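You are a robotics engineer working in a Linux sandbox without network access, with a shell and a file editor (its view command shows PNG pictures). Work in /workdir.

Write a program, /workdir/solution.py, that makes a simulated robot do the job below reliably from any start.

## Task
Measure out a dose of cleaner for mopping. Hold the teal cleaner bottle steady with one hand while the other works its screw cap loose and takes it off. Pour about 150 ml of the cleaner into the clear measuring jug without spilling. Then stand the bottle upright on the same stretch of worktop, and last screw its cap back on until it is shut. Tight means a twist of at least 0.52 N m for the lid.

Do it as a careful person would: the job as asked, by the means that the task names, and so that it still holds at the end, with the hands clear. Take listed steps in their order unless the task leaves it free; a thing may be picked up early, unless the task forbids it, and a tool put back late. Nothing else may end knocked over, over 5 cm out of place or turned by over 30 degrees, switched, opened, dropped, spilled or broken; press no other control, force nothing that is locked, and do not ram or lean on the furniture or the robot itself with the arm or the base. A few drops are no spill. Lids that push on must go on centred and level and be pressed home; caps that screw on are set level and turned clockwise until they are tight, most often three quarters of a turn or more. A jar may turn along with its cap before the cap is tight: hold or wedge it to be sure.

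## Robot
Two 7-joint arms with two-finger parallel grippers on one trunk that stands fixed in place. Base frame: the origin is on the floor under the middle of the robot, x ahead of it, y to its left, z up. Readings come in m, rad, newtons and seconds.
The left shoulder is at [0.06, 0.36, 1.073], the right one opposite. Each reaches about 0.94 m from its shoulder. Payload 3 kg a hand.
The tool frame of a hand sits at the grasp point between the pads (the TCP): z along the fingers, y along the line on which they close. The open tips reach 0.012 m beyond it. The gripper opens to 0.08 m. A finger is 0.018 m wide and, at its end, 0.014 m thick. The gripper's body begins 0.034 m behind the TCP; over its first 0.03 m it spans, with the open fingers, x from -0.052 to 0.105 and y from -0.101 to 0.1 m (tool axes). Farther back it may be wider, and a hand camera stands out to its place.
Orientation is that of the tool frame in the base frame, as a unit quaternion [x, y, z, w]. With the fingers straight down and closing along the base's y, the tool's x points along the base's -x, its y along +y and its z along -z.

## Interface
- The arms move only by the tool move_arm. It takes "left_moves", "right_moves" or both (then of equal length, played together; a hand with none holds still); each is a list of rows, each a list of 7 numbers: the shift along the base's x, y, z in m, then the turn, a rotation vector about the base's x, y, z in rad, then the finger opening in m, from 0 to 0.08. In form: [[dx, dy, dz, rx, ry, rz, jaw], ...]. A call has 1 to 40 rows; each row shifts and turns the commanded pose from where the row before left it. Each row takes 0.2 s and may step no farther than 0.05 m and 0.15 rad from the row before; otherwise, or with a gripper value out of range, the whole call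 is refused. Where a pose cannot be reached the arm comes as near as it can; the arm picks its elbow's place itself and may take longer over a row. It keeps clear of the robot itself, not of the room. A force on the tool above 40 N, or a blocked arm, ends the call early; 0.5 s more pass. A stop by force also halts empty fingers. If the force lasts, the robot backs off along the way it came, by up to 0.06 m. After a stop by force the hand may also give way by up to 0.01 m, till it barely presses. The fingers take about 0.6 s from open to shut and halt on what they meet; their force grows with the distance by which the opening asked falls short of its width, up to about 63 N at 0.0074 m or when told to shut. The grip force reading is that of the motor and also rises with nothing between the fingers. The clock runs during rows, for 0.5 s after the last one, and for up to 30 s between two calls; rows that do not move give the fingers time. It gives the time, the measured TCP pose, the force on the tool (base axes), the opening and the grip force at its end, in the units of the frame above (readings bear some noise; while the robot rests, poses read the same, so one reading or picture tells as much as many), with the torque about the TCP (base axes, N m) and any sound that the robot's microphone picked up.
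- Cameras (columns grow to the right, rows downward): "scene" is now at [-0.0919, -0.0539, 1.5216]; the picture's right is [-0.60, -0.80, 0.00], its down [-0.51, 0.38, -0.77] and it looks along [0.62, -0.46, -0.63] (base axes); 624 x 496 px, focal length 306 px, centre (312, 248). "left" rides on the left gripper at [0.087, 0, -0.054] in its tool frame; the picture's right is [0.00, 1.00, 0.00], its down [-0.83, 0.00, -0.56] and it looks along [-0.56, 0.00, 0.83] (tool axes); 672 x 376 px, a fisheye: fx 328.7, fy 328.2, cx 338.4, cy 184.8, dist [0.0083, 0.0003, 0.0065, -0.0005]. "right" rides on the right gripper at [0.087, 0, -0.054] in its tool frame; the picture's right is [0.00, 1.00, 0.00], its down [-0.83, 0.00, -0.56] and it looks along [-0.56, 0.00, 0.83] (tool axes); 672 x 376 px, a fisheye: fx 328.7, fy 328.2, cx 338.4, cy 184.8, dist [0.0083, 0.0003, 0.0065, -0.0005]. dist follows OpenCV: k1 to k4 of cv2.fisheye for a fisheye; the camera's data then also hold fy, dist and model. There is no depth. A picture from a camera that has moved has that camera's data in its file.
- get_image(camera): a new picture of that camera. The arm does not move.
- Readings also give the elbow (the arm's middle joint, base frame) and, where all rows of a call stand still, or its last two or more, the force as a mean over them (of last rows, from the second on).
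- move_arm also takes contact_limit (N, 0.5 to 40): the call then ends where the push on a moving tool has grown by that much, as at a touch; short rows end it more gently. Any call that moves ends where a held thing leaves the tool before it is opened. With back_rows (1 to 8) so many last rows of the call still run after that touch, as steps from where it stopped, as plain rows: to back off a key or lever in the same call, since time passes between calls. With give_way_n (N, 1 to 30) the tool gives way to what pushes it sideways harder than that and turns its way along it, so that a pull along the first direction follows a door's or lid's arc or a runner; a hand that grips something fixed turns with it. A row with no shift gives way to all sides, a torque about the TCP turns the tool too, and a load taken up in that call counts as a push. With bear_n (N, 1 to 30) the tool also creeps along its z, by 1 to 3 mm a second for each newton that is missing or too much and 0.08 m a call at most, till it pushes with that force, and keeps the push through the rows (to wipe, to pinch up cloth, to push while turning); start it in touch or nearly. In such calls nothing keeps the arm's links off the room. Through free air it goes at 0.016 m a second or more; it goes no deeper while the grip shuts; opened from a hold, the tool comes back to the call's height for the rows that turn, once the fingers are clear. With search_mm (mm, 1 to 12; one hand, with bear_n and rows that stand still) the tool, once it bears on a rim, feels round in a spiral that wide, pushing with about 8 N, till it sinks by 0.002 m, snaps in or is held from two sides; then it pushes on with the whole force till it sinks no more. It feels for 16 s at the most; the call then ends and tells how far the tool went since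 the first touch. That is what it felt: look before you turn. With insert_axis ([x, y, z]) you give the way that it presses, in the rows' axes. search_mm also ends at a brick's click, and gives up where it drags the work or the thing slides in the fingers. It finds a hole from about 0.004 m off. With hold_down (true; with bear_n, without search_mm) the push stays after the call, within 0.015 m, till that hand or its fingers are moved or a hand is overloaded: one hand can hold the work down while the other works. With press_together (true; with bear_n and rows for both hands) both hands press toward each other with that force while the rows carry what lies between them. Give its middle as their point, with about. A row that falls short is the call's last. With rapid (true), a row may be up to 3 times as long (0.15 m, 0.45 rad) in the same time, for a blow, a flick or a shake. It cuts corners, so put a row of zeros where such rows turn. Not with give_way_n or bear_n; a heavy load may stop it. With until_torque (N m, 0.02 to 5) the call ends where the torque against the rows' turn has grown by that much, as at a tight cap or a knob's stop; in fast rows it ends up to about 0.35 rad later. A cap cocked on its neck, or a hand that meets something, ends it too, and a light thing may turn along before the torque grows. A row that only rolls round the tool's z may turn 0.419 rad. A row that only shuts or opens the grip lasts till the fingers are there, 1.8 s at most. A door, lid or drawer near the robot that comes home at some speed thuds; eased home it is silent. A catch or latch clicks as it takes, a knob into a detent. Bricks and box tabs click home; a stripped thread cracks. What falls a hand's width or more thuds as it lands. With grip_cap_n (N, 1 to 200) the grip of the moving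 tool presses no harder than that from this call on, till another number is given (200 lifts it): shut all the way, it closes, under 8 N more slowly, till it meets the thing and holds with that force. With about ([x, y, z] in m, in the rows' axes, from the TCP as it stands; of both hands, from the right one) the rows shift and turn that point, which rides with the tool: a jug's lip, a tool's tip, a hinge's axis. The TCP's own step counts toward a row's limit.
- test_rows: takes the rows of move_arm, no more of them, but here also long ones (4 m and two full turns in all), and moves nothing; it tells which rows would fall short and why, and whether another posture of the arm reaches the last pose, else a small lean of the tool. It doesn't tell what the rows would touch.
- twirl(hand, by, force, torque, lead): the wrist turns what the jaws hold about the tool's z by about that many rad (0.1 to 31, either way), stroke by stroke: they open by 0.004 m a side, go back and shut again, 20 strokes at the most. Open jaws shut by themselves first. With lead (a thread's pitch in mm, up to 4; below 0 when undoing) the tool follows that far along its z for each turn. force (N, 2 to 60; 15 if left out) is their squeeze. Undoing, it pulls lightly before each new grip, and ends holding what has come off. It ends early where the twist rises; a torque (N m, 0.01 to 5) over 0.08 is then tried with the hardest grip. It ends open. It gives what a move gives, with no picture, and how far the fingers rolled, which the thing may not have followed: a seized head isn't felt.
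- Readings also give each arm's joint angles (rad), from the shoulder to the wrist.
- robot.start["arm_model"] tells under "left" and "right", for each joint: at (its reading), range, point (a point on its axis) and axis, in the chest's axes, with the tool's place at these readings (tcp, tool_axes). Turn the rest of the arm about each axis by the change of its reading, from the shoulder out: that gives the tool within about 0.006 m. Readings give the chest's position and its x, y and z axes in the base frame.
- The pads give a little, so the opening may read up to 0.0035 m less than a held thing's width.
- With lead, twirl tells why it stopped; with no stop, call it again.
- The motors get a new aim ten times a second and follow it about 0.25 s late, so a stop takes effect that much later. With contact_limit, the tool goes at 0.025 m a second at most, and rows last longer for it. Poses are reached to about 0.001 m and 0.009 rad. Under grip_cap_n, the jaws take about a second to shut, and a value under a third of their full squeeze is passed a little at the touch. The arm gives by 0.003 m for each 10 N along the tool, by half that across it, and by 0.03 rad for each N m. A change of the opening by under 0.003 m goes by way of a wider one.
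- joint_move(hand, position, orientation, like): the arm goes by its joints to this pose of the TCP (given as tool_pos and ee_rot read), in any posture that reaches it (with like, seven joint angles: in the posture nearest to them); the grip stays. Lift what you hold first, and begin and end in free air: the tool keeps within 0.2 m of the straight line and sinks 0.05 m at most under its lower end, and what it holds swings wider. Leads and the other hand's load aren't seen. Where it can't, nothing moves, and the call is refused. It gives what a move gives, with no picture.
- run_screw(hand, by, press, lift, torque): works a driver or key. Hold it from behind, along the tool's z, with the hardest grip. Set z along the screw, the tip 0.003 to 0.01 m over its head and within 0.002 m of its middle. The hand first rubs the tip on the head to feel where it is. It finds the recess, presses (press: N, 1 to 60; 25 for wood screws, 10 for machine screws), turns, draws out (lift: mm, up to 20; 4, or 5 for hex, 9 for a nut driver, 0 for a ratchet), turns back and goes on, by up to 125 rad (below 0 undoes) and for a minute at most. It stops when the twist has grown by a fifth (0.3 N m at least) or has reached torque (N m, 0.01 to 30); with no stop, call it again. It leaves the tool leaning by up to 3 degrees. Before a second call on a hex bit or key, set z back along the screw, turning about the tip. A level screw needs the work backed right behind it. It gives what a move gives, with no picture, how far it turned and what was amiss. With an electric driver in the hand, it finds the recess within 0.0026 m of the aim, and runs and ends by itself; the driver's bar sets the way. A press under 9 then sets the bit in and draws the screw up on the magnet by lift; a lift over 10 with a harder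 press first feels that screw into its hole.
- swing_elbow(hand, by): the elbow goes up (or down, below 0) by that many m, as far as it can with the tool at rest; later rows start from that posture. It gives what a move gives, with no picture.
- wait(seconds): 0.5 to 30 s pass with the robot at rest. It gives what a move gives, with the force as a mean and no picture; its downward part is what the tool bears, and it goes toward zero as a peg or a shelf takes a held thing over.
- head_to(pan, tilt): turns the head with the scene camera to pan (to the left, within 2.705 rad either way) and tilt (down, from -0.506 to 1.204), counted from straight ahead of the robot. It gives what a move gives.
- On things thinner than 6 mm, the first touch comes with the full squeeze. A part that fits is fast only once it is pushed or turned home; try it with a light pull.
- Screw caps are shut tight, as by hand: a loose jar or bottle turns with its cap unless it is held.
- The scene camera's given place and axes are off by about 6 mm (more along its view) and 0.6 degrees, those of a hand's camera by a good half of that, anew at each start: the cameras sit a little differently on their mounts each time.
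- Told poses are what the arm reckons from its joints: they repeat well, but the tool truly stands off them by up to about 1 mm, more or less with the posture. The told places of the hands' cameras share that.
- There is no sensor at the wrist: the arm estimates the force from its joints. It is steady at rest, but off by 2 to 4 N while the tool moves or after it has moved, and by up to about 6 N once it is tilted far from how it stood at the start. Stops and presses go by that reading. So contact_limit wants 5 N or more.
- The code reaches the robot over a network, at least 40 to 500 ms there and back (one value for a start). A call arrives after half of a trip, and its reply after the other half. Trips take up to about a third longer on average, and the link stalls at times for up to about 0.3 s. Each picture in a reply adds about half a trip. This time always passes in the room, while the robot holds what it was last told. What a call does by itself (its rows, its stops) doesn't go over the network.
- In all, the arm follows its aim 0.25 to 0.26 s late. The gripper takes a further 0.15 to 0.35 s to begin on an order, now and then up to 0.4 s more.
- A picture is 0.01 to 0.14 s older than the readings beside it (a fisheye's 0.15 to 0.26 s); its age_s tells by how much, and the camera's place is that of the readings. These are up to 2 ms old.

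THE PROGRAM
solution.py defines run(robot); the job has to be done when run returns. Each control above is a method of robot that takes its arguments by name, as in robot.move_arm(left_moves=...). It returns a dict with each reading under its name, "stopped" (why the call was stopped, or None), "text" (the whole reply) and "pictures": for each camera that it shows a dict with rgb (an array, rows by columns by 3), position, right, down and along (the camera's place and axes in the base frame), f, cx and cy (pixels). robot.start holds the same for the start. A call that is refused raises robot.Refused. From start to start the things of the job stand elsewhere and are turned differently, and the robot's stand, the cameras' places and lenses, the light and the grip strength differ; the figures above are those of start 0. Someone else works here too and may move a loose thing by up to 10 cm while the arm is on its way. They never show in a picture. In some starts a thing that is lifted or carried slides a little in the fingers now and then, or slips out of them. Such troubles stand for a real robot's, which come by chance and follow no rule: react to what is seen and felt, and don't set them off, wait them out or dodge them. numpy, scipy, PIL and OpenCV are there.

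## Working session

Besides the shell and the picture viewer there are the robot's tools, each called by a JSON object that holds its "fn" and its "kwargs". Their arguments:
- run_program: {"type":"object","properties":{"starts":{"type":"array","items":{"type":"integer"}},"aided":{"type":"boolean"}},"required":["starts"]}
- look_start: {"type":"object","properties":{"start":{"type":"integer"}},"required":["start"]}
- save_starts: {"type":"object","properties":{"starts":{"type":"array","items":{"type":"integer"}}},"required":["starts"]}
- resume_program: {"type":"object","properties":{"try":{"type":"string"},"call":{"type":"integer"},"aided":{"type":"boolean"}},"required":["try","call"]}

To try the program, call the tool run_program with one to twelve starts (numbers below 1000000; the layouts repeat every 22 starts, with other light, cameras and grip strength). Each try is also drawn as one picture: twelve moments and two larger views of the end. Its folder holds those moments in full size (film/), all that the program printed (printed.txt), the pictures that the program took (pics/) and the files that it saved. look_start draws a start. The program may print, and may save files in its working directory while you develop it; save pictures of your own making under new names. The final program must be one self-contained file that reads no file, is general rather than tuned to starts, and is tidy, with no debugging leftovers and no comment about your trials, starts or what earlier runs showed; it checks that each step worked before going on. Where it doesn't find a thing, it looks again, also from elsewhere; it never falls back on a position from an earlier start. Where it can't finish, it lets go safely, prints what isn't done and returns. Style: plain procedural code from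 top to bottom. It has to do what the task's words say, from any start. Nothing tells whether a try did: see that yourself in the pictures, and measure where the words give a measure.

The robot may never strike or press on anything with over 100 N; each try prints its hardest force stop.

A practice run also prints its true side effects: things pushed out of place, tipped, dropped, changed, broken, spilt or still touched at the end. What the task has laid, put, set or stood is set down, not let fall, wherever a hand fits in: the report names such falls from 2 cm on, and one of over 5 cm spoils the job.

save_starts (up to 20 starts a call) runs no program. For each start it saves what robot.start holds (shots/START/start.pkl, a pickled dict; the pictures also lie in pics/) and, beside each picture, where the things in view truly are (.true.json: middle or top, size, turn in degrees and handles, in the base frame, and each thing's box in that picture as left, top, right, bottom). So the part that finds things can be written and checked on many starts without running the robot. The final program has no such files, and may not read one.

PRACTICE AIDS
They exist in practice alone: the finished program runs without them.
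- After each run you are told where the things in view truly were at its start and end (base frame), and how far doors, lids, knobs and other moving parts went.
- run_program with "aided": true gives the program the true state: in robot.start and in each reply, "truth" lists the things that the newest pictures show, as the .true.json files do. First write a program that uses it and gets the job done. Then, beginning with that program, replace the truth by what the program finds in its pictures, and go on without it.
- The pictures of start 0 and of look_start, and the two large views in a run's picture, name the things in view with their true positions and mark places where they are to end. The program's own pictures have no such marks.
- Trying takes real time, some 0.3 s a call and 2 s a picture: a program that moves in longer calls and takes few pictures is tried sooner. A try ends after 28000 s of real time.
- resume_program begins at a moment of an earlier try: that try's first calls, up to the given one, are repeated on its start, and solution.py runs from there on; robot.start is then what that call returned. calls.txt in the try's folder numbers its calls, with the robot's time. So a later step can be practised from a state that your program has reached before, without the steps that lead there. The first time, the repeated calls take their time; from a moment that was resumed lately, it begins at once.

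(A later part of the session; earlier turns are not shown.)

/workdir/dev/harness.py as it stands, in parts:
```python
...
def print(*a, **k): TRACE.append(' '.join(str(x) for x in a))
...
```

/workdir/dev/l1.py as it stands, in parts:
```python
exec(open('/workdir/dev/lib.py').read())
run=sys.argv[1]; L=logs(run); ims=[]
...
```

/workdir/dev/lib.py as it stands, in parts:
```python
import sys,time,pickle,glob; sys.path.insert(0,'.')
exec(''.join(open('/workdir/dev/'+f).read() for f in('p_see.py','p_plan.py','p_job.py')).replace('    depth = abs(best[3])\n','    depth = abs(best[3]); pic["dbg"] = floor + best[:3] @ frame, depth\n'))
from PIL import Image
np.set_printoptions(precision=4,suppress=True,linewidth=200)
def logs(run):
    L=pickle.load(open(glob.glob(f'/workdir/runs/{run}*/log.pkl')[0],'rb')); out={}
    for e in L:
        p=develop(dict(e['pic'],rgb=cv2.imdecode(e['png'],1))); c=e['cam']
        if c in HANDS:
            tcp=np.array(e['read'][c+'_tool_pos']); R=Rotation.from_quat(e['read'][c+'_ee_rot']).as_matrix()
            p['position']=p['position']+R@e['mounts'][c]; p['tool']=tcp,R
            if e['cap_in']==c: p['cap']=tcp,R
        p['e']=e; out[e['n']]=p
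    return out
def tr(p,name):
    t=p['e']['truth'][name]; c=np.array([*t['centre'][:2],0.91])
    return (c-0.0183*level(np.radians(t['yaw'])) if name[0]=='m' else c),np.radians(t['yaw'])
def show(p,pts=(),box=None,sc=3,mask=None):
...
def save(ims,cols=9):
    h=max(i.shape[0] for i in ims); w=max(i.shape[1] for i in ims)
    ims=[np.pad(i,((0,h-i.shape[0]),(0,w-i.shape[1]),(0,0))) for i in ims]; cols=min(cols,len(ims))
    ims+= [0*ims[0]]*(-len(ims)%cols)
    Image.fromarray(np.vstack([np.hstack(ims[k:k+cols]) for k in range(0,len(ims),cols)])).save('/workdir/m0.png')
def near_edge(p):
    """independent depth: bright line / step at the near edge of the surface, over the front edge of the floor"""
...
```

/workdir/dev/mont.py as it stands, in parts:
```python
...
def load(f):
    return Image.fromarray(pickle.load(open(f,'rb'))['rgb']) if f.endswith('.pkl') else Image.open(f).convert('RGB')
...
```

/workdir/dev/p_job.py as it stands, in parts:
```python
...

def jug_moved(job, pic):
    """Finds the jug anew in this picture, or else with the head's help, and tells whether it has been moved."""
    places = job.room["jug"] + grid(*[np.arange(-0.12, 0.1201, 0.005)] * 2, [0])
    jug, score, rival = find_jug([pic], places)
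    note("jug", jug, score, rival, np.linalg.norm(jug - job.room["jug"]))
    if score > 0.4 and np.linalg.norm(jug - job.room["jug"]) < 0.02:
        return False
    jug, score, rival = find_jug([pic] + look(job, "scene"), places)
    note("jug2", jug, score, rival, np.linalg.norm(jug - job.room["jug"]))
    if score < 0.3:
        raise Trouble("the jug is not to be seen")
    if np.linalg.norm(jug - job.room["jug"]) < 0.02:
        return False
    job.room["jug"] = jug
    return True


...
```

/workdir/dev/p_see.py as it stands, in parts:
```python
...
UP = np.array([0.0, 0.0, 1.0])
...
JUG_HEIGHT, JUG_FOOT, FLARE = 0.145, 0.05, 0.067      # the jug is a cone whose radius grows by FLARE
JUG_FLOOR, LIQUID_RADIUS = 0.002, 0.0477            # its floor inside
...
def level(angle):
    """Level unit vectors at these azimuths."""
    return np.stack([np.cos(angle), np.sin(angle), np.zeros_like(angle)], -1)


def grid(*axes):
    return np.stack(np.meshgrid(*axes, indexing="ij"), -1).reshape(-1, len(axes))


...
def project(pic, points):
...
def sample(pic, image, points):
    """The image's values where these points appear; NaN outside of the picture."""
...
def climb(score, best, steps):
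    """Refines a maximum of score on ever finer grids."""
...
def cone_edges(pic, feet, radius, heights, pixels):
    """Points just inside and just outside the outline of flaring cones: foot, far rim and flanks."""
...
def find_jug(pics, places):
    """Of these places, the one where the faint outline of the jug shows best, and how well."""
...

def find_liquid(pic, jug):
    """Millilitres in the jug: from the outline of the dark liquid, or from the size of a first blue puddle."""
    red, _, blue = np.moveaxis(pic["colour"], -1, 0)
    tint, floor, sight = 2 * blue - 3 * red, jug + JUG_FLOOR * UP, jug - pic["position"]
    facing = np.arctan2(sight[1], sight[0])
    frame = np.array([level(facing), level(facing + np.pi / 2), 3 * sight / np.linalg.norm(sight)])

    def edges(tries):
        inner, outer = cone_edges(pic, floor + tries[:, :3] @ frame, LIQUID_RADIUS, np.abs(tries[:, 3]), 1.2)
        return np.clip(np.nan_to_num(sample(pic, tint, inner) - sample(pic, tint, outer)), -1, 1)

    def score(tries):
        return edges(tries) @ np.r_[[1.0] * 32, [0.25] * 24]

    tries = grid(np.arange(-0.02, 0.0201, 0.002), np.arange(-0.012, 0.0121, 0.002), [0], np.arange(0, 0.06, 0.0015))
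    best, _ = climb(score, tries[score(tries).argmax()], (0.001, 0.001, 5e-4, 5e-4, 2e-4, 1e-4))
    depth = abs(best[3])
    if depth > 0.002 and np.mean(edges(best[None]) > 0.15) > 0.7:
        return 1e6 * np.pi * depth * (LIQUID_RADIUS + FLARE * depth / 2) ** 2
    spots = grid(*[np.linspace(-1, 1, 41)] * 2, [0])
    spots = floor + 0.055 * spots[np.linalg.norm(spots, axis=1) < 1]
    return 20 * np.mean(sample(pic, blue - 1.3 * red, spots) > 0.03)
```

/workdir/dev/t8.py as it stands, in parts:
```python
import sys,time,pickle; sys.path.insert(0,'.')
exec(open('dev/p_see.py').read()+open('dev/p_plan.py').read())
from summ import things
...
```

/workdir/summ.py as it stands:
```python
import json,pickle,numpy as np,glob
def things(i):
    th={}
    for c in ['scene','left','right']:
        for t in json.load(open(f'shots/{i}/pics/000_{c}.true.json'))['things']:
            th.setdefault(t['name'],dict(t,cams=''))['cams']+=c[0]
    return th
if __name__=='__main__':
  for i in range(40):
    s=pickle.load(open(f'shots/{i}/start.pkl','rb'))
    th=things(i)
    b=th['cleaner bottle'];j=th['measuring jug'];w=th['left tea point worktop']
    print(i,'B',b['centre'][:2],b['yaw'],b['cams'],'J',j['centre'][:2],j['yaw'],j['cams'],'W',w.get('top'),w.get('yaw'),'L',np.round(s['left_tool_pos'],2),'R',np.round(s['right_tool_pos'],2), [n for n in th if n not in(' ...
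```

View /workdir/m0.png

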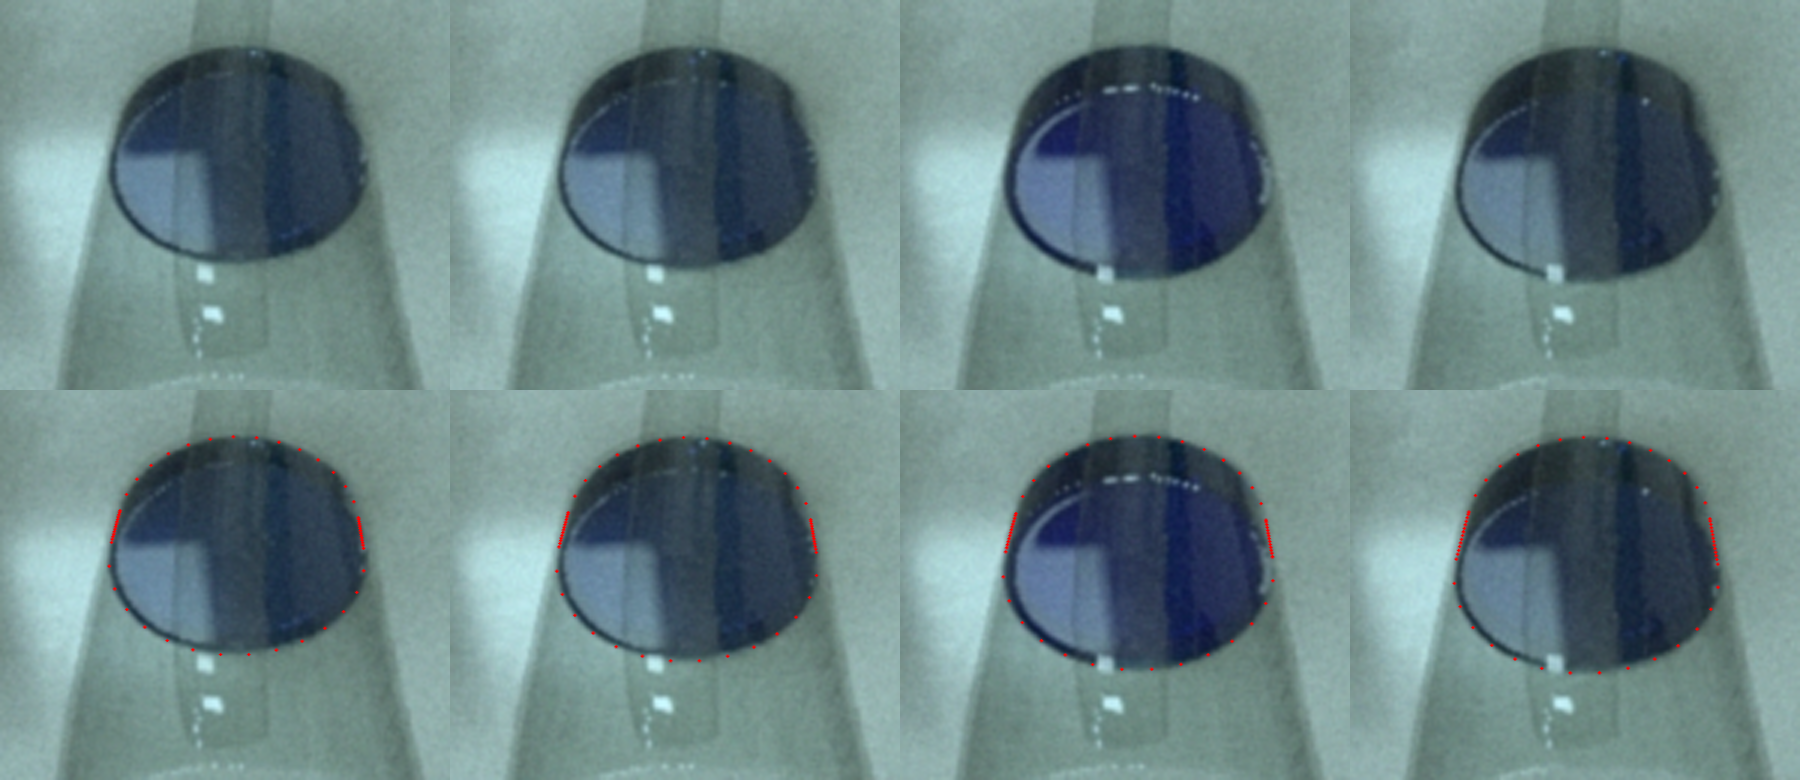

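```bash
cd /workdir && cat > dev/l2.py <<'EOF'
exec(open('/workdir/dev/lib.py').read())
import os
ims=[]; keep={}
for run in sorted(glob.glob('runs/019*')+glob.glob('runs/020*')+glob.glob('runs/016*')):
    run=os.path.basename(run); L=logs(run)
    P=[p for n,p in L.items() if p['e']['who'].startswith('pour') and p['e']['cam']!='scene']
    if not P: continue
    E=[p for n,p in L.items() if p['e']['who'].startswith('jug_moved') or p['e']['who'].startswith('prepare') ]
    keep[run]=P
    p=P[-1]; jug=p['e']['room']['jug']
    c=project(p,jug+0.02*UP).astype(int); box=(max(c[0]-70,0),max(c[1]-55,0),c[0]+70,c[1]+55)
    im=show(p,[],box,3)[::-1,::-1].copy(); cv2.putText(im,run,(5,20),0,0.6,(255,0,0),2); ims.append(im)
    e=p['position']-jug; print(run,len(P),'z',jug[2],'dip %.2f range %.3f'%(np.arctan2(e[2],np.hypot(*e[:2])),np.linalg.norm(e)))
pickle.dump(keep,open('/tmp/pours.pkl','wb'))
save(ims,4)
EOF
python3 dev/l2.py
```

```text
016_start0 10 z 0.9092174419748645 dip 0.74 range 0.333
016_start1 10 z 0.9095567948642794 dip 0.86 range 0.351
016_start2 9 z 0.9086852447226273 dip 0.85 range 0.355
019_start0 9 z 0.9098985002720875 dip 0.75 range 0.333
019_start3 10 z 0.9056572496501235 dip 0.74 range 0.339
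019_start5 9 z 0.90790179424342 dip 0.83 range 0.391
019_start6 9 z 0.9095599712340421 dip 0.73 range 0.338
019_start7 10 z 0.9080156465855481 dip 0.84 range 0.392
019_start8 9 z 0.9074461176573323 dip 0.85 range 0.353
020_start10 9 z 0.9094162894358541 dip 0.87 range 0.346
020_start11 10 z 0.9097305933362483 dip 0.86 range 0.342
020_start12 10 z 0.9076561936094868 dip 0.73 range 0.338
020_start13 11 z 0.9113230142361904 dip 0.83 range 0.388
020_start14 10 z 0.9093748975961049 dip 0.87 range 0.347
020_start16 10 z 0.9108949720034838 dip 0.85 range 0.386
020_start9 9 z 0.9093475654077691 dip 0.85 range 0.353
```

View /workdir/m0.png

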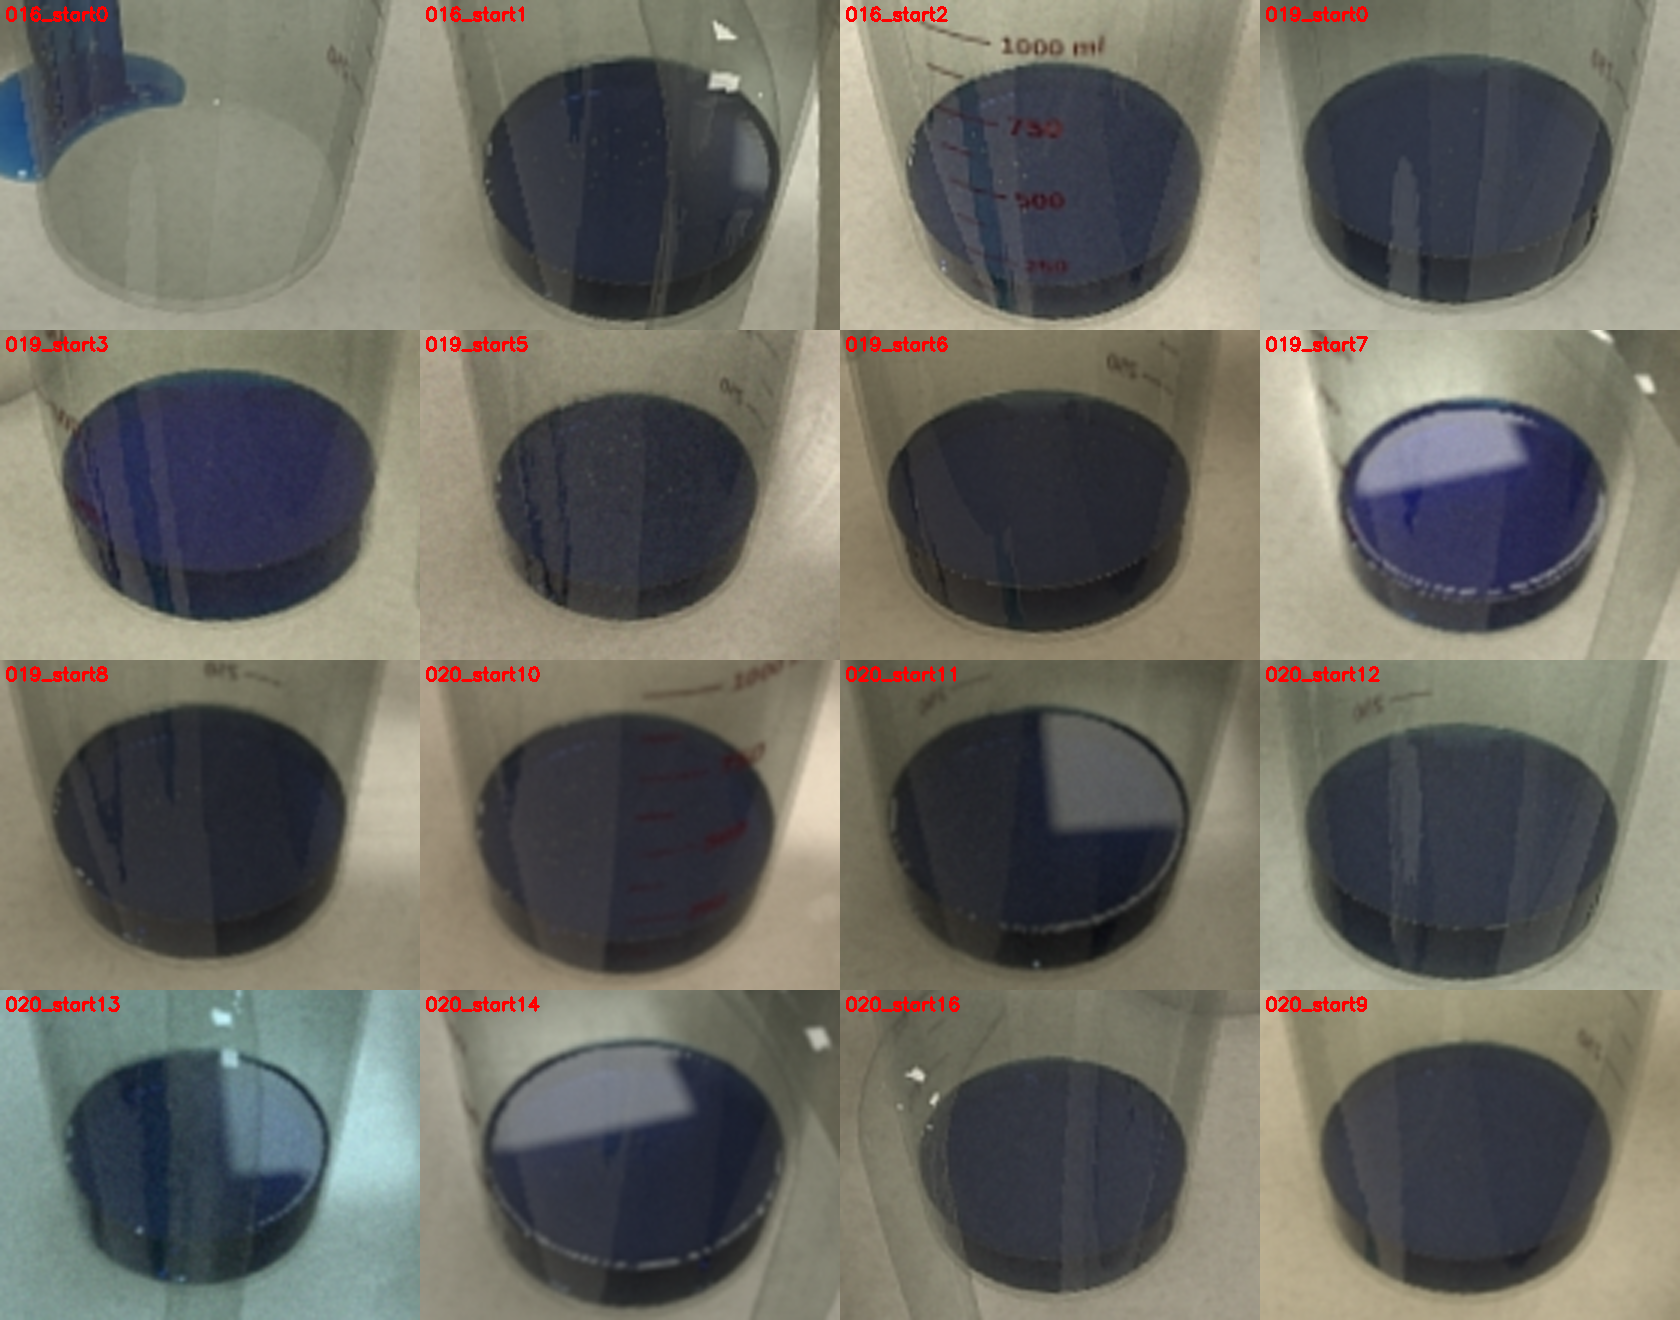

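```bash
cd /workdir && cat > dev/l3.py <<'EOF'
exec(open('/workdir/dev/lib.py').read())
keep=pickle.load(open('/tmp/pours.pkl','rb'))
V=lambda h:1e6*np.pi*h*(LIQUID_RADIUS+FLARE*h/2)**2
def refine(pic,floor,zs,z0,chan):
    f,d=pic['dbg']; e=pic['position']
    f=e+(f-e)*(z0-e[2])/(f[2]-e[2])
    x=np.r_[f,d]
    red,green,blue=np.moveaxis(pic['colour'],-1,0)
    img={'tint':3*red-2*blue,'red':red,'rg':red+green}[chan]
    for it in range(3):
        inner,outer=cone_edges(pic,x[None,:3],LIQUID_RADIUS,max(x[3],1e-4),4.0)
        s=np.linspace(0,1,33)[:,None,None]
        prof=sample(pic,img,inner+s*(outer-inner))
        w=np.clip(np.diff(prof,axis=0),0,None)**3+1e-12
        at=(w*(s[1:,0]+s[:-1,0])/2).sum(0)/w.sum(0)
        a,b=project(pic,inner[0]),project(pic,outer[0])
        edge=a+at[:,None]*(b-a); n=(b-a)/np.linalg.norm(b-a,axis=1)[:,None]
        W=np.r_[[1]*32,[0.5]*24]
        def res(x):
            p=project(pic,cone_edges(pic,x[None,:3],LIQUID_RADIUS,x[3],0.0)[0][0])
            return np.r_[W*np.sum((p-edge)*n,1),(x[2]-z0)/zs*0.5]
        r=least_squares(res,x,loss='soft_l1',f_scale=0.4,x_scale=1e-3); x=r.x
    return x,np.sqrt(np.mean(res(x)[:32]**2))
if __name__=='__main__':
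  for run,P in keep.items():
    if run=='016_start0': continue
    rows=[]
    for p in P:
        jug=p['e']['room']['jug']; ml=find_liquid(p,jug)
        if ml<10: continue
        a,ra=refine(p,jug,1.0,0.912,'red'); b,rb=refine(p,jug,1e-4,0.912,'red')
        p['dbg']=b[:3],b[3]
        rows.append('%3d>%3d(z%+.1f r%.2f)/%3d n%s'%(ml,V(a[3]),1000*(a[2]-0.912),ra,V(b[3]),'%d,%d'%near_edge(p)))
    print(run[4:],' | '.join(rows[-5:]))
EOF
python3 dev/l3.py
```

```text
start1  15>  5(z+7.4 r0.48)/ 27 n39,45 |  57> 56(z+5.3 r0.27)/ 72 n61,75 | 119>106(z+2.9 r0.50)/116 n109,123 | 140>135(z+2.2 r0.66)/142 n134,149 | 148>147(z+3.0 r0.85)/157 n146,161
start2  21> 22(z+6.2 r0.34)/ 42 n76,27 |  67> 68(z+4.5 r0.24)/ 82 n57,72 | 121>119(z+2.1 r0.39)/126 n115,129 | 147>149(z+0.9 r0.44)/153 n142,156
start0  15> 10(z+7.4 r0.30)/ 32 n24,39 |  71> 68(z+4.1 r0.20)/ 81 n69,84 | 105>104(z+3.9 r0.23)/118 n103,118 | 147>145(z+4.0 r0.21)/159 n145,159
start3  14> 12(z+6.7 r0.43)/ 32 n29,44 |  61> 62(z+5.7 r0.29)/ 80 n58,72 | 112>113(z+3.3 r0.30)/124 n108,123 | 142>146(z+3.0 r0.31)/156 n142,156 | 150>150(z+8.3 r0.23)/179 n159,174
start5  15>-24(z+14.6 r1.14)/ 25 n56,55 |  71> 68(z+3.2 r0.30)/ 77 n59,73 | 122>117(z+1.0 r0.42)/120 n115,129 | 147>151(z-0.8 r0.41)/149 n136,152
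start6  41> 48(z-2.4 r1.34)/ 40 n28,40 |  51> 52(z+3.2 r0.18)/ 62 n55,70 | 117>116(z+0.8 r0.30)/118 n106,121 | 151>148(z+0.4 r0.32)/150 n141,156
start7  15>-11(z+11.3 r1.00)/ 24 n1,1 |  56> 50(z+3.5 r0.32)/ 60 n95,95 | 113>103(z+2.8 r0.28)/112 n104,118 | 143>135(z+1.4 r0.35)/139 n133,149 | 148>151(z+4.4 r0.56)/164 n174,187
start8  15>  6(z+7.3 r0.42)/ 29 n45,26 |  61> 58(z+4.7 r0.31)/ 72 n53,68 | 108>108(z+3.6 r0.39)/119 n105,119 | 153>147(z+3.0 r0.37)/157 n139,154
start10  14> -9(z+10.2 r0.76)/ 25 n59,27 |  48> 47(z+5.3 r0.25)/ 65 n51,66 | 103>102(z+2.8 r0.34)/112 n101,115 | 153>143(z+1.7 r0.38)/149 n133,148
start11  16>-10(z+12.2 r1.18)/ 41 n35,43 |  57> 52(z+5.2 r0.31)/ 69 n58,72 | 117>109(z+2.7 r0.46)/118 n113,128 | 145>147(z+0.4 r0.48)/148 n150,165 | 155>149(z+2.2 r0.54)/156 n154,168
start12  15>-23(z+12.3 r0.94)/ 21 n30,3 |  54> 54(z+4.1 r0.16)/ 67 n60,75 | 102>100(z+3.5 r0.17)/112 n102,117 | 140>136(z+8.2 r0.11)/166 n157,172 | 156>153(z+3.9 r0.16)/167 n158,173
start13  60> 58(z+3.5 r0.38)/ 68 n69,84 | 125>114(z-0.3 r0.51)/113 n110,125 | 133>136(z+0.4 r0.49)/137 n133,148 | 143>172(z+2.0 r0.58)/178 n168,184 | 183>189(z-2.4 r0.57)/182 n179,194
start14  15>-31(z+16.4 r1.03)/ 23 n27,1 |  53> 50(z+6.5 r0.23)/ 71 n56,70 | 109> 97(z+6.0 r0.28)/118 n109,123 | 134>132(z+9.3 r0.67)/163 n169,183 | 161>148(z+6.2 r0.18)/170 n164,180
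start16  16> 19(z+6.2 r0.28)/ 37 n56,25 |  60> 56(z+5.0 r0.21)/ 71 n53,68 | 112>109(z+2.2 r0.33)/116 n103,118 | 144>146(z+0.8 r0.43)/149 n135,149 | 155>156(z+0.2 r0.42)/156 n144,159
start9  19> 25(z+4.0 r0.19)/ 37 n43,57 |  71> 70(z+2.6 r0.23)/ 78 n59,73 | 129>125(z-0.2 r0.40)/124 n115,130 | 153>151(z-0.6 r0.40)/149 n137,152
```

```bash
cd /workdir && cat > dev/l4.py <<'EOF'
exec(open('/workdir/dev/lib.py').read())
keep=pickle.load(open('/tmp/pours.pkl','rb')); ims=[]
for run in sys.argv[1:]:
    for p in keep[run][-4:]:
        jug=p['e']['room']['jug']
        c=project(p,jug+0.02*UP).astype(int); box=(max(c[0]-65,0),max(c[1]-50,0),c[0]+65,c[1]+52)
        im=show(p,[],box,3)[::-1,::-1].copy(); im=(255*(im/255.)**0.7).astype(np.uint8); cv2.putText(im,run+' %d'%p['e']['n'],(5,20),0,0.6,(255,0,0),2); ims.append(im)
save(ims,4)
EOF
python3 dev/l4.py 020_start12 020_start14 019_start3; grep POUR runs/020_start12/trace.txt runs/020_start14/trace.txt runs/019_start3/trace.txt | cut -c6- | awk '{printf "%s %s %s; ", ($1!=l?"\n"$1:""), $3,$4; l=$1}'
```

```text
020_start12/trace.txt: 68.0 0.0;  70.5 0.0;  73.0 0.0;  75.5 0.0;  78.0 4.6426;  80.5 15.4378;  83.0 54.9065;  84.2253 102.7933;  84.9852 140.2148;  83.661 156.8423; 
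020_start14/trace.txt: 68.0 0.0;  70.5 0.0;  73.0 0.0;  75.5 0.0161;  78.0 5.1888;  80.5 15.4378;  83.0 53.4467;  84.2629 109.4915;  84.5989 134.945;  84.1792 161.3944; 
019_start3/trace.txt: 68.0 0.0;  70.5 0.0;  73.0 0.0;  75.5 0.1285;  78.0 5.1888;  80.5 14.7952;  83.0 61.4859;  84.0664 112.4737;  84.3368 142.4763;  82.9919 150.0282; 
```

View /workdir/m0.png

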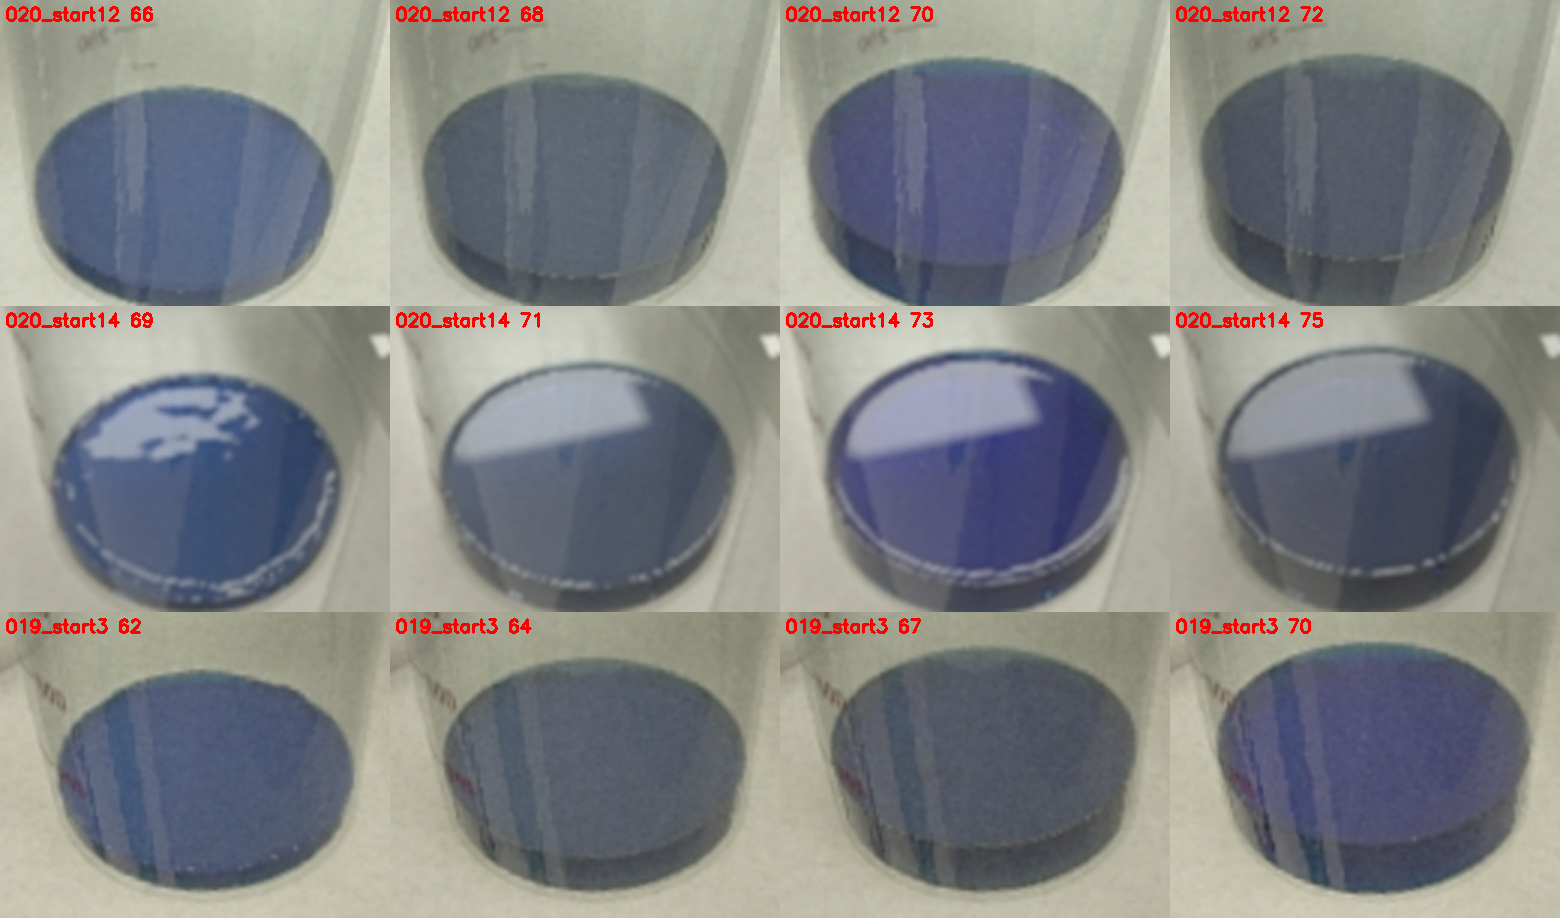

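```bash
cd /workdir && cat > dev/l5.py <<'EOF'
exec(open('/workdir/dev/l3.py').read().split("if __name__")[0])
D={}
for run,P in keep.items():
    if run=='016_start0': continue
    peaks=[float(l.split()[1]) for l in open(f'runs/{run}/trace.txt') if l.strip().startswith('POUR')] if glob.glob(f'runs/{run}/trace.txt') else []
    if len(peaks)!=len(P): print(run,'skip',len(peaks),len(P)); continue
    ml=[]
    for p in P:
        jug=p['e']['room']['jug']; m=find_liquid(p,jug)
        if m>25: m=V(refine(p,jug,1.0,0.912,'red')[0][3])
        ml.append(m)
    D[run]=np.array(peaks),np.array(ml); print(run,' '.join('%.1f:%.0f'%x for x in zip(peaks,ml) if x[1]>0.05))
pickle.dump(D,open('/tmp/flow.pkl','wb'))
runs=list(D)
for n in (1.5,2,2.5,3):
    def res(x,show=False):
        o=[]
        for r,on in zip(runs,x[2:]):
            v=0
            for pk,m in zip(*D[r]):
                v+=x[0]*max(pk-on-v/x[1],0)**n
                if m>45: o.append(v-m)
                if show and m>0.05: print('%.0f/%.0f'%(v,m),end=' ')
            if show: print()
        return o
    r=least_squares(res,[0.14*6**(3-n),33]+[76]*len(runs)); print(n,r.x.round(2),np.std(r.fun))
res(r.x,True)
EOF
python3 dev/l5.py
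```

```text
016_start1 skip 0 10
016_start2 skip 0 9
019_start0 75.5:0 78.0:5 80.5:15 83.0:68 83.9:104 84.9:145
019_start3 75.5:0 78.0:5 80.5:15 83.0:62 84.1:114 84.3:146 83.0:150
019_start5 75.5:0 78.0:6 80.5:15 83.0:68 83.9:118 83.7:151
019_start6 75.5:0 78.0:5 80.5:48 81.8:52 84.3:116 84.1:149
019_start7 78.0:4 80.5:15 83.0:50 84.2:103 84.3:135 82.9:151
019_start8 78.0:4 80.5:16 83.0:58 84.1:108 84.6:148
020_start10 78.0:3 80.5:15 83.0:48 84.4:103 85.0:144
020_start11 75.5:0 78.0:5 80.5:16 83.0:53 84.2:110 84.1:147 82.4:150
020_start12 78.0:5 80.5:15 83.0:54 84.2:101 85.0:137 83.7:154
020_start13 75.5:1 78.0:7 80.5:22 82.7:58 84.0:114 83.3:136 84.4:172 84.0:190
020_start14 78.0:5 80.5:15 83.0:50 84.3:98 84.6:133 84.2:148
020_start16 78.0:5 80.5:16 83.0:57 84.1:109 84.4:147 82.7:156
020_start9 75.5:0 78.0:7 80.5:19 83.0:71 84.0:125 83.1:152
1.5 [ 4.05 47.89 77.78 77.76 77.34 77.25 78.   77.78 78.16 77.77 78.2  77.53 78.33 77.75 77.18] 4.854633662949465
2 [ 1.22 49.05 76.72 76.7  76.28 76.21 76.94 76.72 77.1  76.72 77.13 76.46 77.24 76.7  76.13] 4.8408003478436274
2.5 [ 0.32 49.82 75.57 75.54 75.13 75.07 75.78 75.56 75.94 75.57 75.98 75.3  76.08 75.55 74.98] 4.836929876321138
3 [ 0.08 50.41 74.4  74.37 73.96 73.91 74.61 74.39 74.77 74.4  74.81 74.13 74.91 74.38 73.81] 4.828290671723745
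0/0 4/5 20/15 61/68 104/104 150/145 
0/0 4/5 20/15 62/62 108/114 144/146 158/150 
0/0 5/6 25/15 72/68 118/118 148/151 
0/0 5/5 26/48 56/52 117/116 154/149 
3/4 18/15 57/50 102/103 135/135 148/151 
4/4 20/16 62/58 107/108 147/148 
3/3 16/15 53/48 101/103 143/144 
0/0 4/5 20/16 61/53 109/110 141/147 151/150 
2/5 16/15 53/54 97/101 139/137 156/154 
0/1 5/7 23/22 64/58 111/114 137/136 169/172 190/190 
2/5 15/15 51/50 94/98 130/133 153/148 
4/5 20/16 62/57 108/109 144/147 156/156 
0/0 6/7 27/19 76/71 125/125 149/152 
```

```bash
cd /workdir && cp dev/p_job.py dev/p_job_v2.py && cp dev/p_plan.py dev/p_plan_v2.py && cp dev/p_see.py dev/p_see_v2.py && python3 - <<'EOF'
import re
s=open('dev/p_see.py').read()
old=s[s.index('def find_liquid'):]
new='''def liquid_depth(pic, floor, depth):
    """Refines the liquid's depth by the places where its outline is steepest."""
    best, share = np.r_[floor, depth], np.linspace(0, 1, 33)[:, None]
    for _ in range(3):
        inner, outer = (edge[0] for edge in cone_edges(pic, best[None, :3], LIQUID_RADIUS, best[3], 4.0))
        red = sample(pic, pic["colour"], inner + share[..., None] * (outer - inner))[..., 0]
        steep = np.clip(np.nan_to_num(np.diff(red, axis=0)), 1e-4, None) ** 3
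        begin, across = project(pic, inner), project(pic, outer) - project(pic, inner)
        edge = begin + across * ((steep * (share[1:] + share[:-1]) / 2).sum(0) / steep.sum(0))[:, None]

        def residual(x):
            outline = project(pic, cone_edges(pic, x[None, :3], LIQUID_RADIUS, x[3], 0.0)[0][0])
            return np.sum((outline - edge) * across, 1) / np.linalg.norm(across, axis=1) * np.r_[[1.0] * 32, [0.5] * 24]

        best = least_squares(residual, best, loss="soft_l1", f_scale=0.4, x_scale=0.001).x
    return best[3]


def find_liquid(pic, jug):
    """Millilitres in the jug: from the outline of the dark liquid, or from the size of a first blue puddle."""
    red, _, blue = np.moveaxis(pic["colour"], -1, 0)
    tint, floor, sight = 2 * blue - 3 * red, jug + JUG_FLOOR * UP, jug - pic["position"]
    facing = np.arctan2(sight[1], sight[0])
    frame = np.array([level(facing), level(facing + np.pi / 2), 3 * sight / np.linalg.norm(sight)])

    def edges(tries):
        inner, outer = cone_edges(pic, floor + tries[:, :3] @ frame, LIQUID_RADIUS, np.abs(tries[:, 3]), 1.2)
        return np.clip(np.nan_to_num(sample(pic, tint, inner) - sample(pic, tint, outer)), -1, 1)

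    def score(tries):
        return edges(tries) @ np.r_[[1.0] * 32, [0.25] * 24]

    tries = grid(np.arange(-0.02, 0.0201, 0.002), np.arange(-0.012, 0.0121, 0.002), [0], np.arange(0, 0.06, 0.0015))
    best, _ = climb(score, tries[score(tries).argmax()], (0.001, 0.001, 5e-4))
    if abs(best[3]) > 0.004 and np.mean(edges(best[None]) > 0.15) > 0.7:
        depth = liquid_depth(pic, floor + best[:3] @ frame, abs(best[3]))
        return 1e6 * np.pi * depth * (LIQUID_RADIUS + FLARE * depth / 2) ** 2
    spots = grid(*[np.linspace(-1, 1, 41)] * 2, [0])
    spots = floor + 0.055 * spots[np.linalg.norm(spots, axis=1) < 1]
    return 27 * np.mean(sample(pic, blue - 1.3 * red, spots) > 0.03)
'''
s=s.replace(old,new); open('dev/p_see.py','w').write(s)
s=open('dev/lib.py').read()
s=s.replace(""".replace('    depth = abs(best[3])\\n','    depth = abs(best[3]); pic["dbg"] = floor + best[:3] @ frame, depth\\n')""",""".replace('    return best[3]\\n','    pic["dbg"] = best[:3], best[3]; return best[3]\\n')""")
open('dev/lib.py','w').write(s)
EOF
head -2 dev/lib.py; cat > dev/l6.py <<'EOF'
exec(open('/workdir/dev/lib.py').read())
keep=pickle.load(open('/tmp/pours.pkl','rb'))
for run,P in keep.items():
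    t=time.time(); print(run,[round(find_liquid(p,p['e']['room']['jug'])) for p in P],'%.1f'%((time.time()-t)/len(P)))
EOF
python3 dev/l6.py; cat dev/t8.py | head -30
```

```text
import sys,time,pickle,glob; sys.path.insert(0,'.')
exec(''.join(open('/workdir/dev/'+f).read() for f in('p_see.py','p_plan.py','p_job.py')).replace('    return best[3]\n','    pic["dbg"] = best[:3], best[3]; return best[3]\n'))
016_start0 [0, 0, 0, 0, 0, 0, 0, 0, 0, 0] 0.3
016_start1 [0, 0, 0, 0, 6, 21, 56, 107, 136, 147] 0.3
016_start2 [0, 0, 0, 0, 9, 22, 68, 119, 150] 0.3
019_start0 [0, 0, 0, 0, 7, 21, 68, 104, 145] 0.4
019_start3 [0, 0, 0, 0, 7, 20, 62, 114, 146, 150] 0.3
019_start5 [0, 0, 0, 0, 8, 20, 68, 118, 151] 0.3
019_start6 [0, 0, 0, 0, 7, 48, 52, 116, 149] 0.3
019_start7 [0, 0, 0, 0, 5, 20, 50, 103, 135, 151] 0.3
019_start8 [0, 0, 0, 0, 5, 21, 58, 108, 148] 0.3
020_start10 [0, 0, 0, 0, 4, 20, 48, 103, 144] 0.3
020_start11 [0, 0, 0, 0, 7, 19, 53, 110, 147, 150] 0.3
020_start12 [0, 0, 0, 0, 6, 21, 54, 101, 137, 154] 0.3
020_start13 [0, 0, 0, 1, 9, 21, 58, 114, 136, 172, 190] 0.3
020_start14 [0, 0, 0, 0, 7, 21, 50, 98, 132, 148] 0.3
020_start16 [0, 0, 0, 0, 7, 21, 57, 109, 147, 156] 0.3
020_start9 [0, 0, 0, 1, 10, 21, 71, 125, 152] 0.3
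import sys,time,pickle; sys.path.insert(0,'.')
exec(open('dev/p_see.py').read()+open('dev/p_plan.py').read())
from summ import things
np.set_printoptions(precision=2,suppress=True,linewidth=200)
def setup(i):
    s=pickle.load(open(f'shots/{i}/start.pkl','rb')); th=things(i); w=th['left tea point worktop']
    arms={h:dict({k:np.array(v,float) for k,v in s['arm_model'][h].items()},chest=np.array(s['chest position'])) for h in HANDS}
    a=np.radians(w['yaw']+90); tc=np.array(w['top'])-0.309*level(a)+0.3735*level(a+np.pi/2)
    j=th['measuring jug']; jug=np.array([*j['centre'][:2],0.91])-0.0183*level(np.radians(j['yaw']))
    return s,arms,dict(corner=tc,inward=a,jug=jug,bottle=np.array([*th['cleaner bottle']['centre'][:2],0.91])),np.array([*th['cleaner bottle']['centre'][:2],0.91]),np.radians(th['cleaner bottle']['yaw'])
if __name__=='__main__':
  for i in range(22):
    s,arms,room,b,yaw=setup(i); t=time.time()
    P=plan_job(arms,room,b); out=[]
    for h in HANDS:
        for sd in SIDES:
            q=[p for p in P if p['holder']==h and p['side']==sd]
            out.append('%s%+d %.2f (%.2f,%.2f) a%4d h%3d'%(h[0],sd,q[0]['cost'],*q[0]['spot'][:2],np.degrees(q[0]['azimuth']),np.degrees(q[0]['heading'])) if q else '%s%+d -'%(h[0],sd))
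    print(i,' | '.join(out),'%.1fs'%(time.time()-t),flush=True)
```

```bash
cd /workdir && grep -n "jug\|carry\|cost" runs/020_start15/trace.txt | cut -c1-220 | head -30; cat > dev/j1.py <<'EOF'
exec(open('/workdir/dev/lib.py').read())
L=logs('020_start15'); ims=[]
for n,p in L.items():
    if 'carry' in p['e']['who'] or 'prepare' in p['e']['who']:
        if p['e']['cam']=='scene': continue
        j=tr(p,'measuring jug')[0] if 'measuring jug' in p['e']['truth'] else p['e']['room']['jug']
        ims.append(show(p,[cone_edges(p,j[None],JUG_FOOT,JUG_HEIGHT,0.)[0][0]],None,1)[::-1,::-1])
save(ims[:6],2)
EOF
python3 dev/j1.py
```

```text
3:    {'cost': 1.09, 'holder': 'right', 'capper': 'left', 'spot': [0.61, -0.01, 0.91], 'azimuth': -1.05, 'heading': 0.52, 'roll': -1.0}
40:    {'cost': 1.34, 'holder': 'right', 'capper': 'left', 'spot': [0.6, -0.02, 0.91], 'azimuth': -0.97, 'heading': 0.52, 'roll': -1.0}
46:    jug [ 0.7259 -0.2249  0.9087] 0.5414 0.4796 0.0055
48:#43 move_arm carry_to_jug<measure_out t111.9 r [0.5061, -0.1123, 1.0282] F [-0.9, -6.1, -6.9] Tz 0.73 g 0.0584  |c [ 0.518 -0.131  1.054] y121 t2
49:#44 pic left carry_to_jug<measure_out 
50:    jug [ 0.7259 -0.2296  0.9087] 0.5172 0.4905 0.0086
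51:#45 move_arm carry_to_jug<measure_out t115.7 r [0.539, -0.2999, 1.0288] F [-1.0, -2.6, -7.3] Tz 0.38 g 0.0584  |c [ 0.55  -0.319  1.055] y118 t2
52:#46 pic left carry_to_jug<measure_out 
53:    jug [ 0.7259 -0.2296  0.9087] 0.5404 0.404 0.0086
54:#47 move_arm carry_to_jug<measure_out t121.0 r [0.5699, -0.282, 1.0984] F [0.7, -2.8, -8.1] Tz 0.35 g 0.0584  |c [ 0.599 -0.29   1.114] y120 t55
55:#48 pic left carry_to_jug<measure_out 
56:    jug [ 0.6416 -0.3233  0.9087] 0.5599 0.5349 0.1282
57:#49 pic scene jug_moved<carry_to_jug<measure_out  |c [ 0.599 -0.291  1.114] y120 t55
58:    jug2 [ 0.8066 -0.3409  0.9087] 0.325 0.2886 0.1461
76:    raise Trouble("found no way to pour into the jug")
77:<run_path>.Trouble: found no way to pour into the jug
```

View /workdir/m0.png

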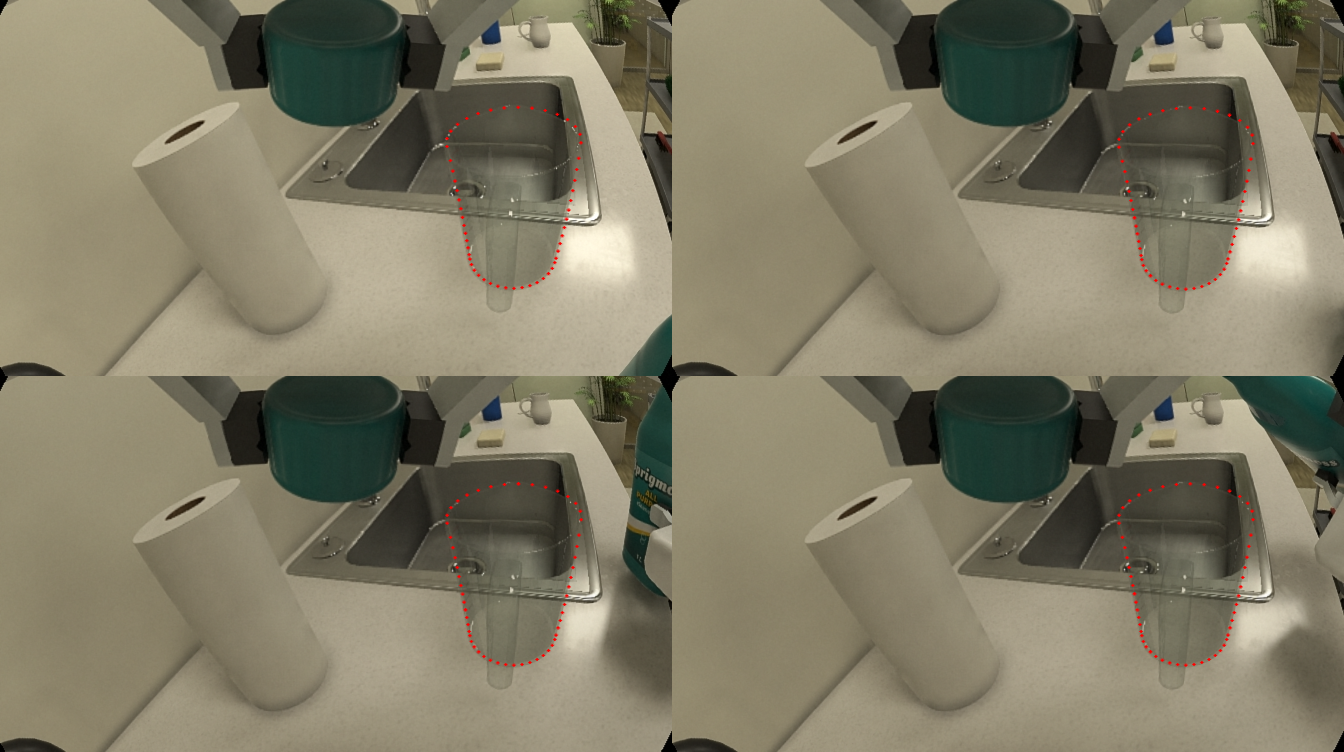

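```bash
cd /workdir && cat > dev/j2.py <<'EOF'
exec(open('/workdir/dev/lib.py').read())
import os
rng=np.random.default_rng(0)
for run in sorted(glob.glob('runs/019*')+glob.glob('runs/020*')):
    run=os.path.basename(run); L=logs(run)
    P=[p for n,p in L.items() if p['e']['who'].startswith(('prepare','carry')) and p['e']['cam']!='scene']
    o=''
    for p in (P[0],P[-1]):
        jug=p['e']['room']['jug']
        near=grid(*[np.arange(-0.008,0.0081,0.004)]*2,[0])
        j,here,_=find_jug([p],jug+near); _,best,rival=find_jug([p],jug+grid(*[np.arange(-0.12,0.1201,0.005)]*2,[0]))
        w=[[find_jug([p],j+r*level(a)+near)[1] for a in np.arange(0,6.28,0.4)] for r in (0.03,0.05,0.09)]
        o+=' | here %.2f rival %.2f wrong max %s'%(here,rival,np.max(w,1).round(2))
    print(run,o,flush=True)
EOF
python3 dev/j2.py
```

```text
019_start0  | here 0.92 rival 0.36 wrong max [0.31 0.38 0.31] | here 0.90 rival 0.38 wrong max [0.37 0.4  0.33]
019_start3  | here 0.84 rival 0.37 wrong max [0.46 0.43 0.32] | here 0.80 rival 0.40 wrong max [0.46 0.47 0.35]
019_start5  | here 0.80 rival 0.29 wrong max [0.47 0.3  0.35] | here 0.82 rival 0.32 wrong max [0.49 0.37 0.3 ]
019_start6  | here 0.73 rival 0.40 wrong max [0.41 0.4  0.33] | here 0.75 rival 0.44 wrong max [0.4  0.46 0.37]
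019_start7  | here 0.66 rival 0.35 wrong max [0.49 0.39 0.29] | here 0.69 rival 0.42 wrong max [0.7  0.42 0.43]
019_start8  | here 0.80 rival 0.33 wrong max [0.41 0.35 0.35] | here 0.79 rival 0.36 wrong max [0.42 0.38 0.35]
020_start10  | here 0.81 rival 0.31 wrong max [0.4  0.39 0.37] | here 0.82 rival 0.36 wrong max [0.43 0.43 0.38]
020_start11  | here 0.66 rival 0.40 wrong max [0.39 0.45 0.37] | here 0.63 rival 0.46 wrong max [0.42 0.44 0.38]
020_start12  | here 0.86 rival 0.34 wrong max [0.38 0.3  0.34] | here 0.79 rival 0.37 wrong max [0.38 0.31 0.41]
020_start13  | here 0.82 rival 0.52 wrong max [0.43 0.35 0.37] | here 0.86 rival 0.48 wrong max [0.39 0.35 0.41]
020_start14  | here 0.56 rival 0.44 wrong max [0.33 0.32 0.31] | here 0.57 rival 0.38 wrong max [0.41 0.34 0.4 ]
020_start15  | here 0.55 rival 0.48 wrong max [0.43 0.43 0.39] | here 0.54 rival 0.53 wrong max [0.46 0.49 0.4 ]
020_start16  | here 0.95 rival 0.37 wrong max [0.42 0.32 0.37] | here 0.95 rival 0.37 wrong max [0.56 0.3  0.37]
020_start9  | here 0.67 rival 0.31 wrong max [0.32 0.33 0.33] | here 0.66 rival 0.36 wrong max [0.35 0.4  0.31]
```

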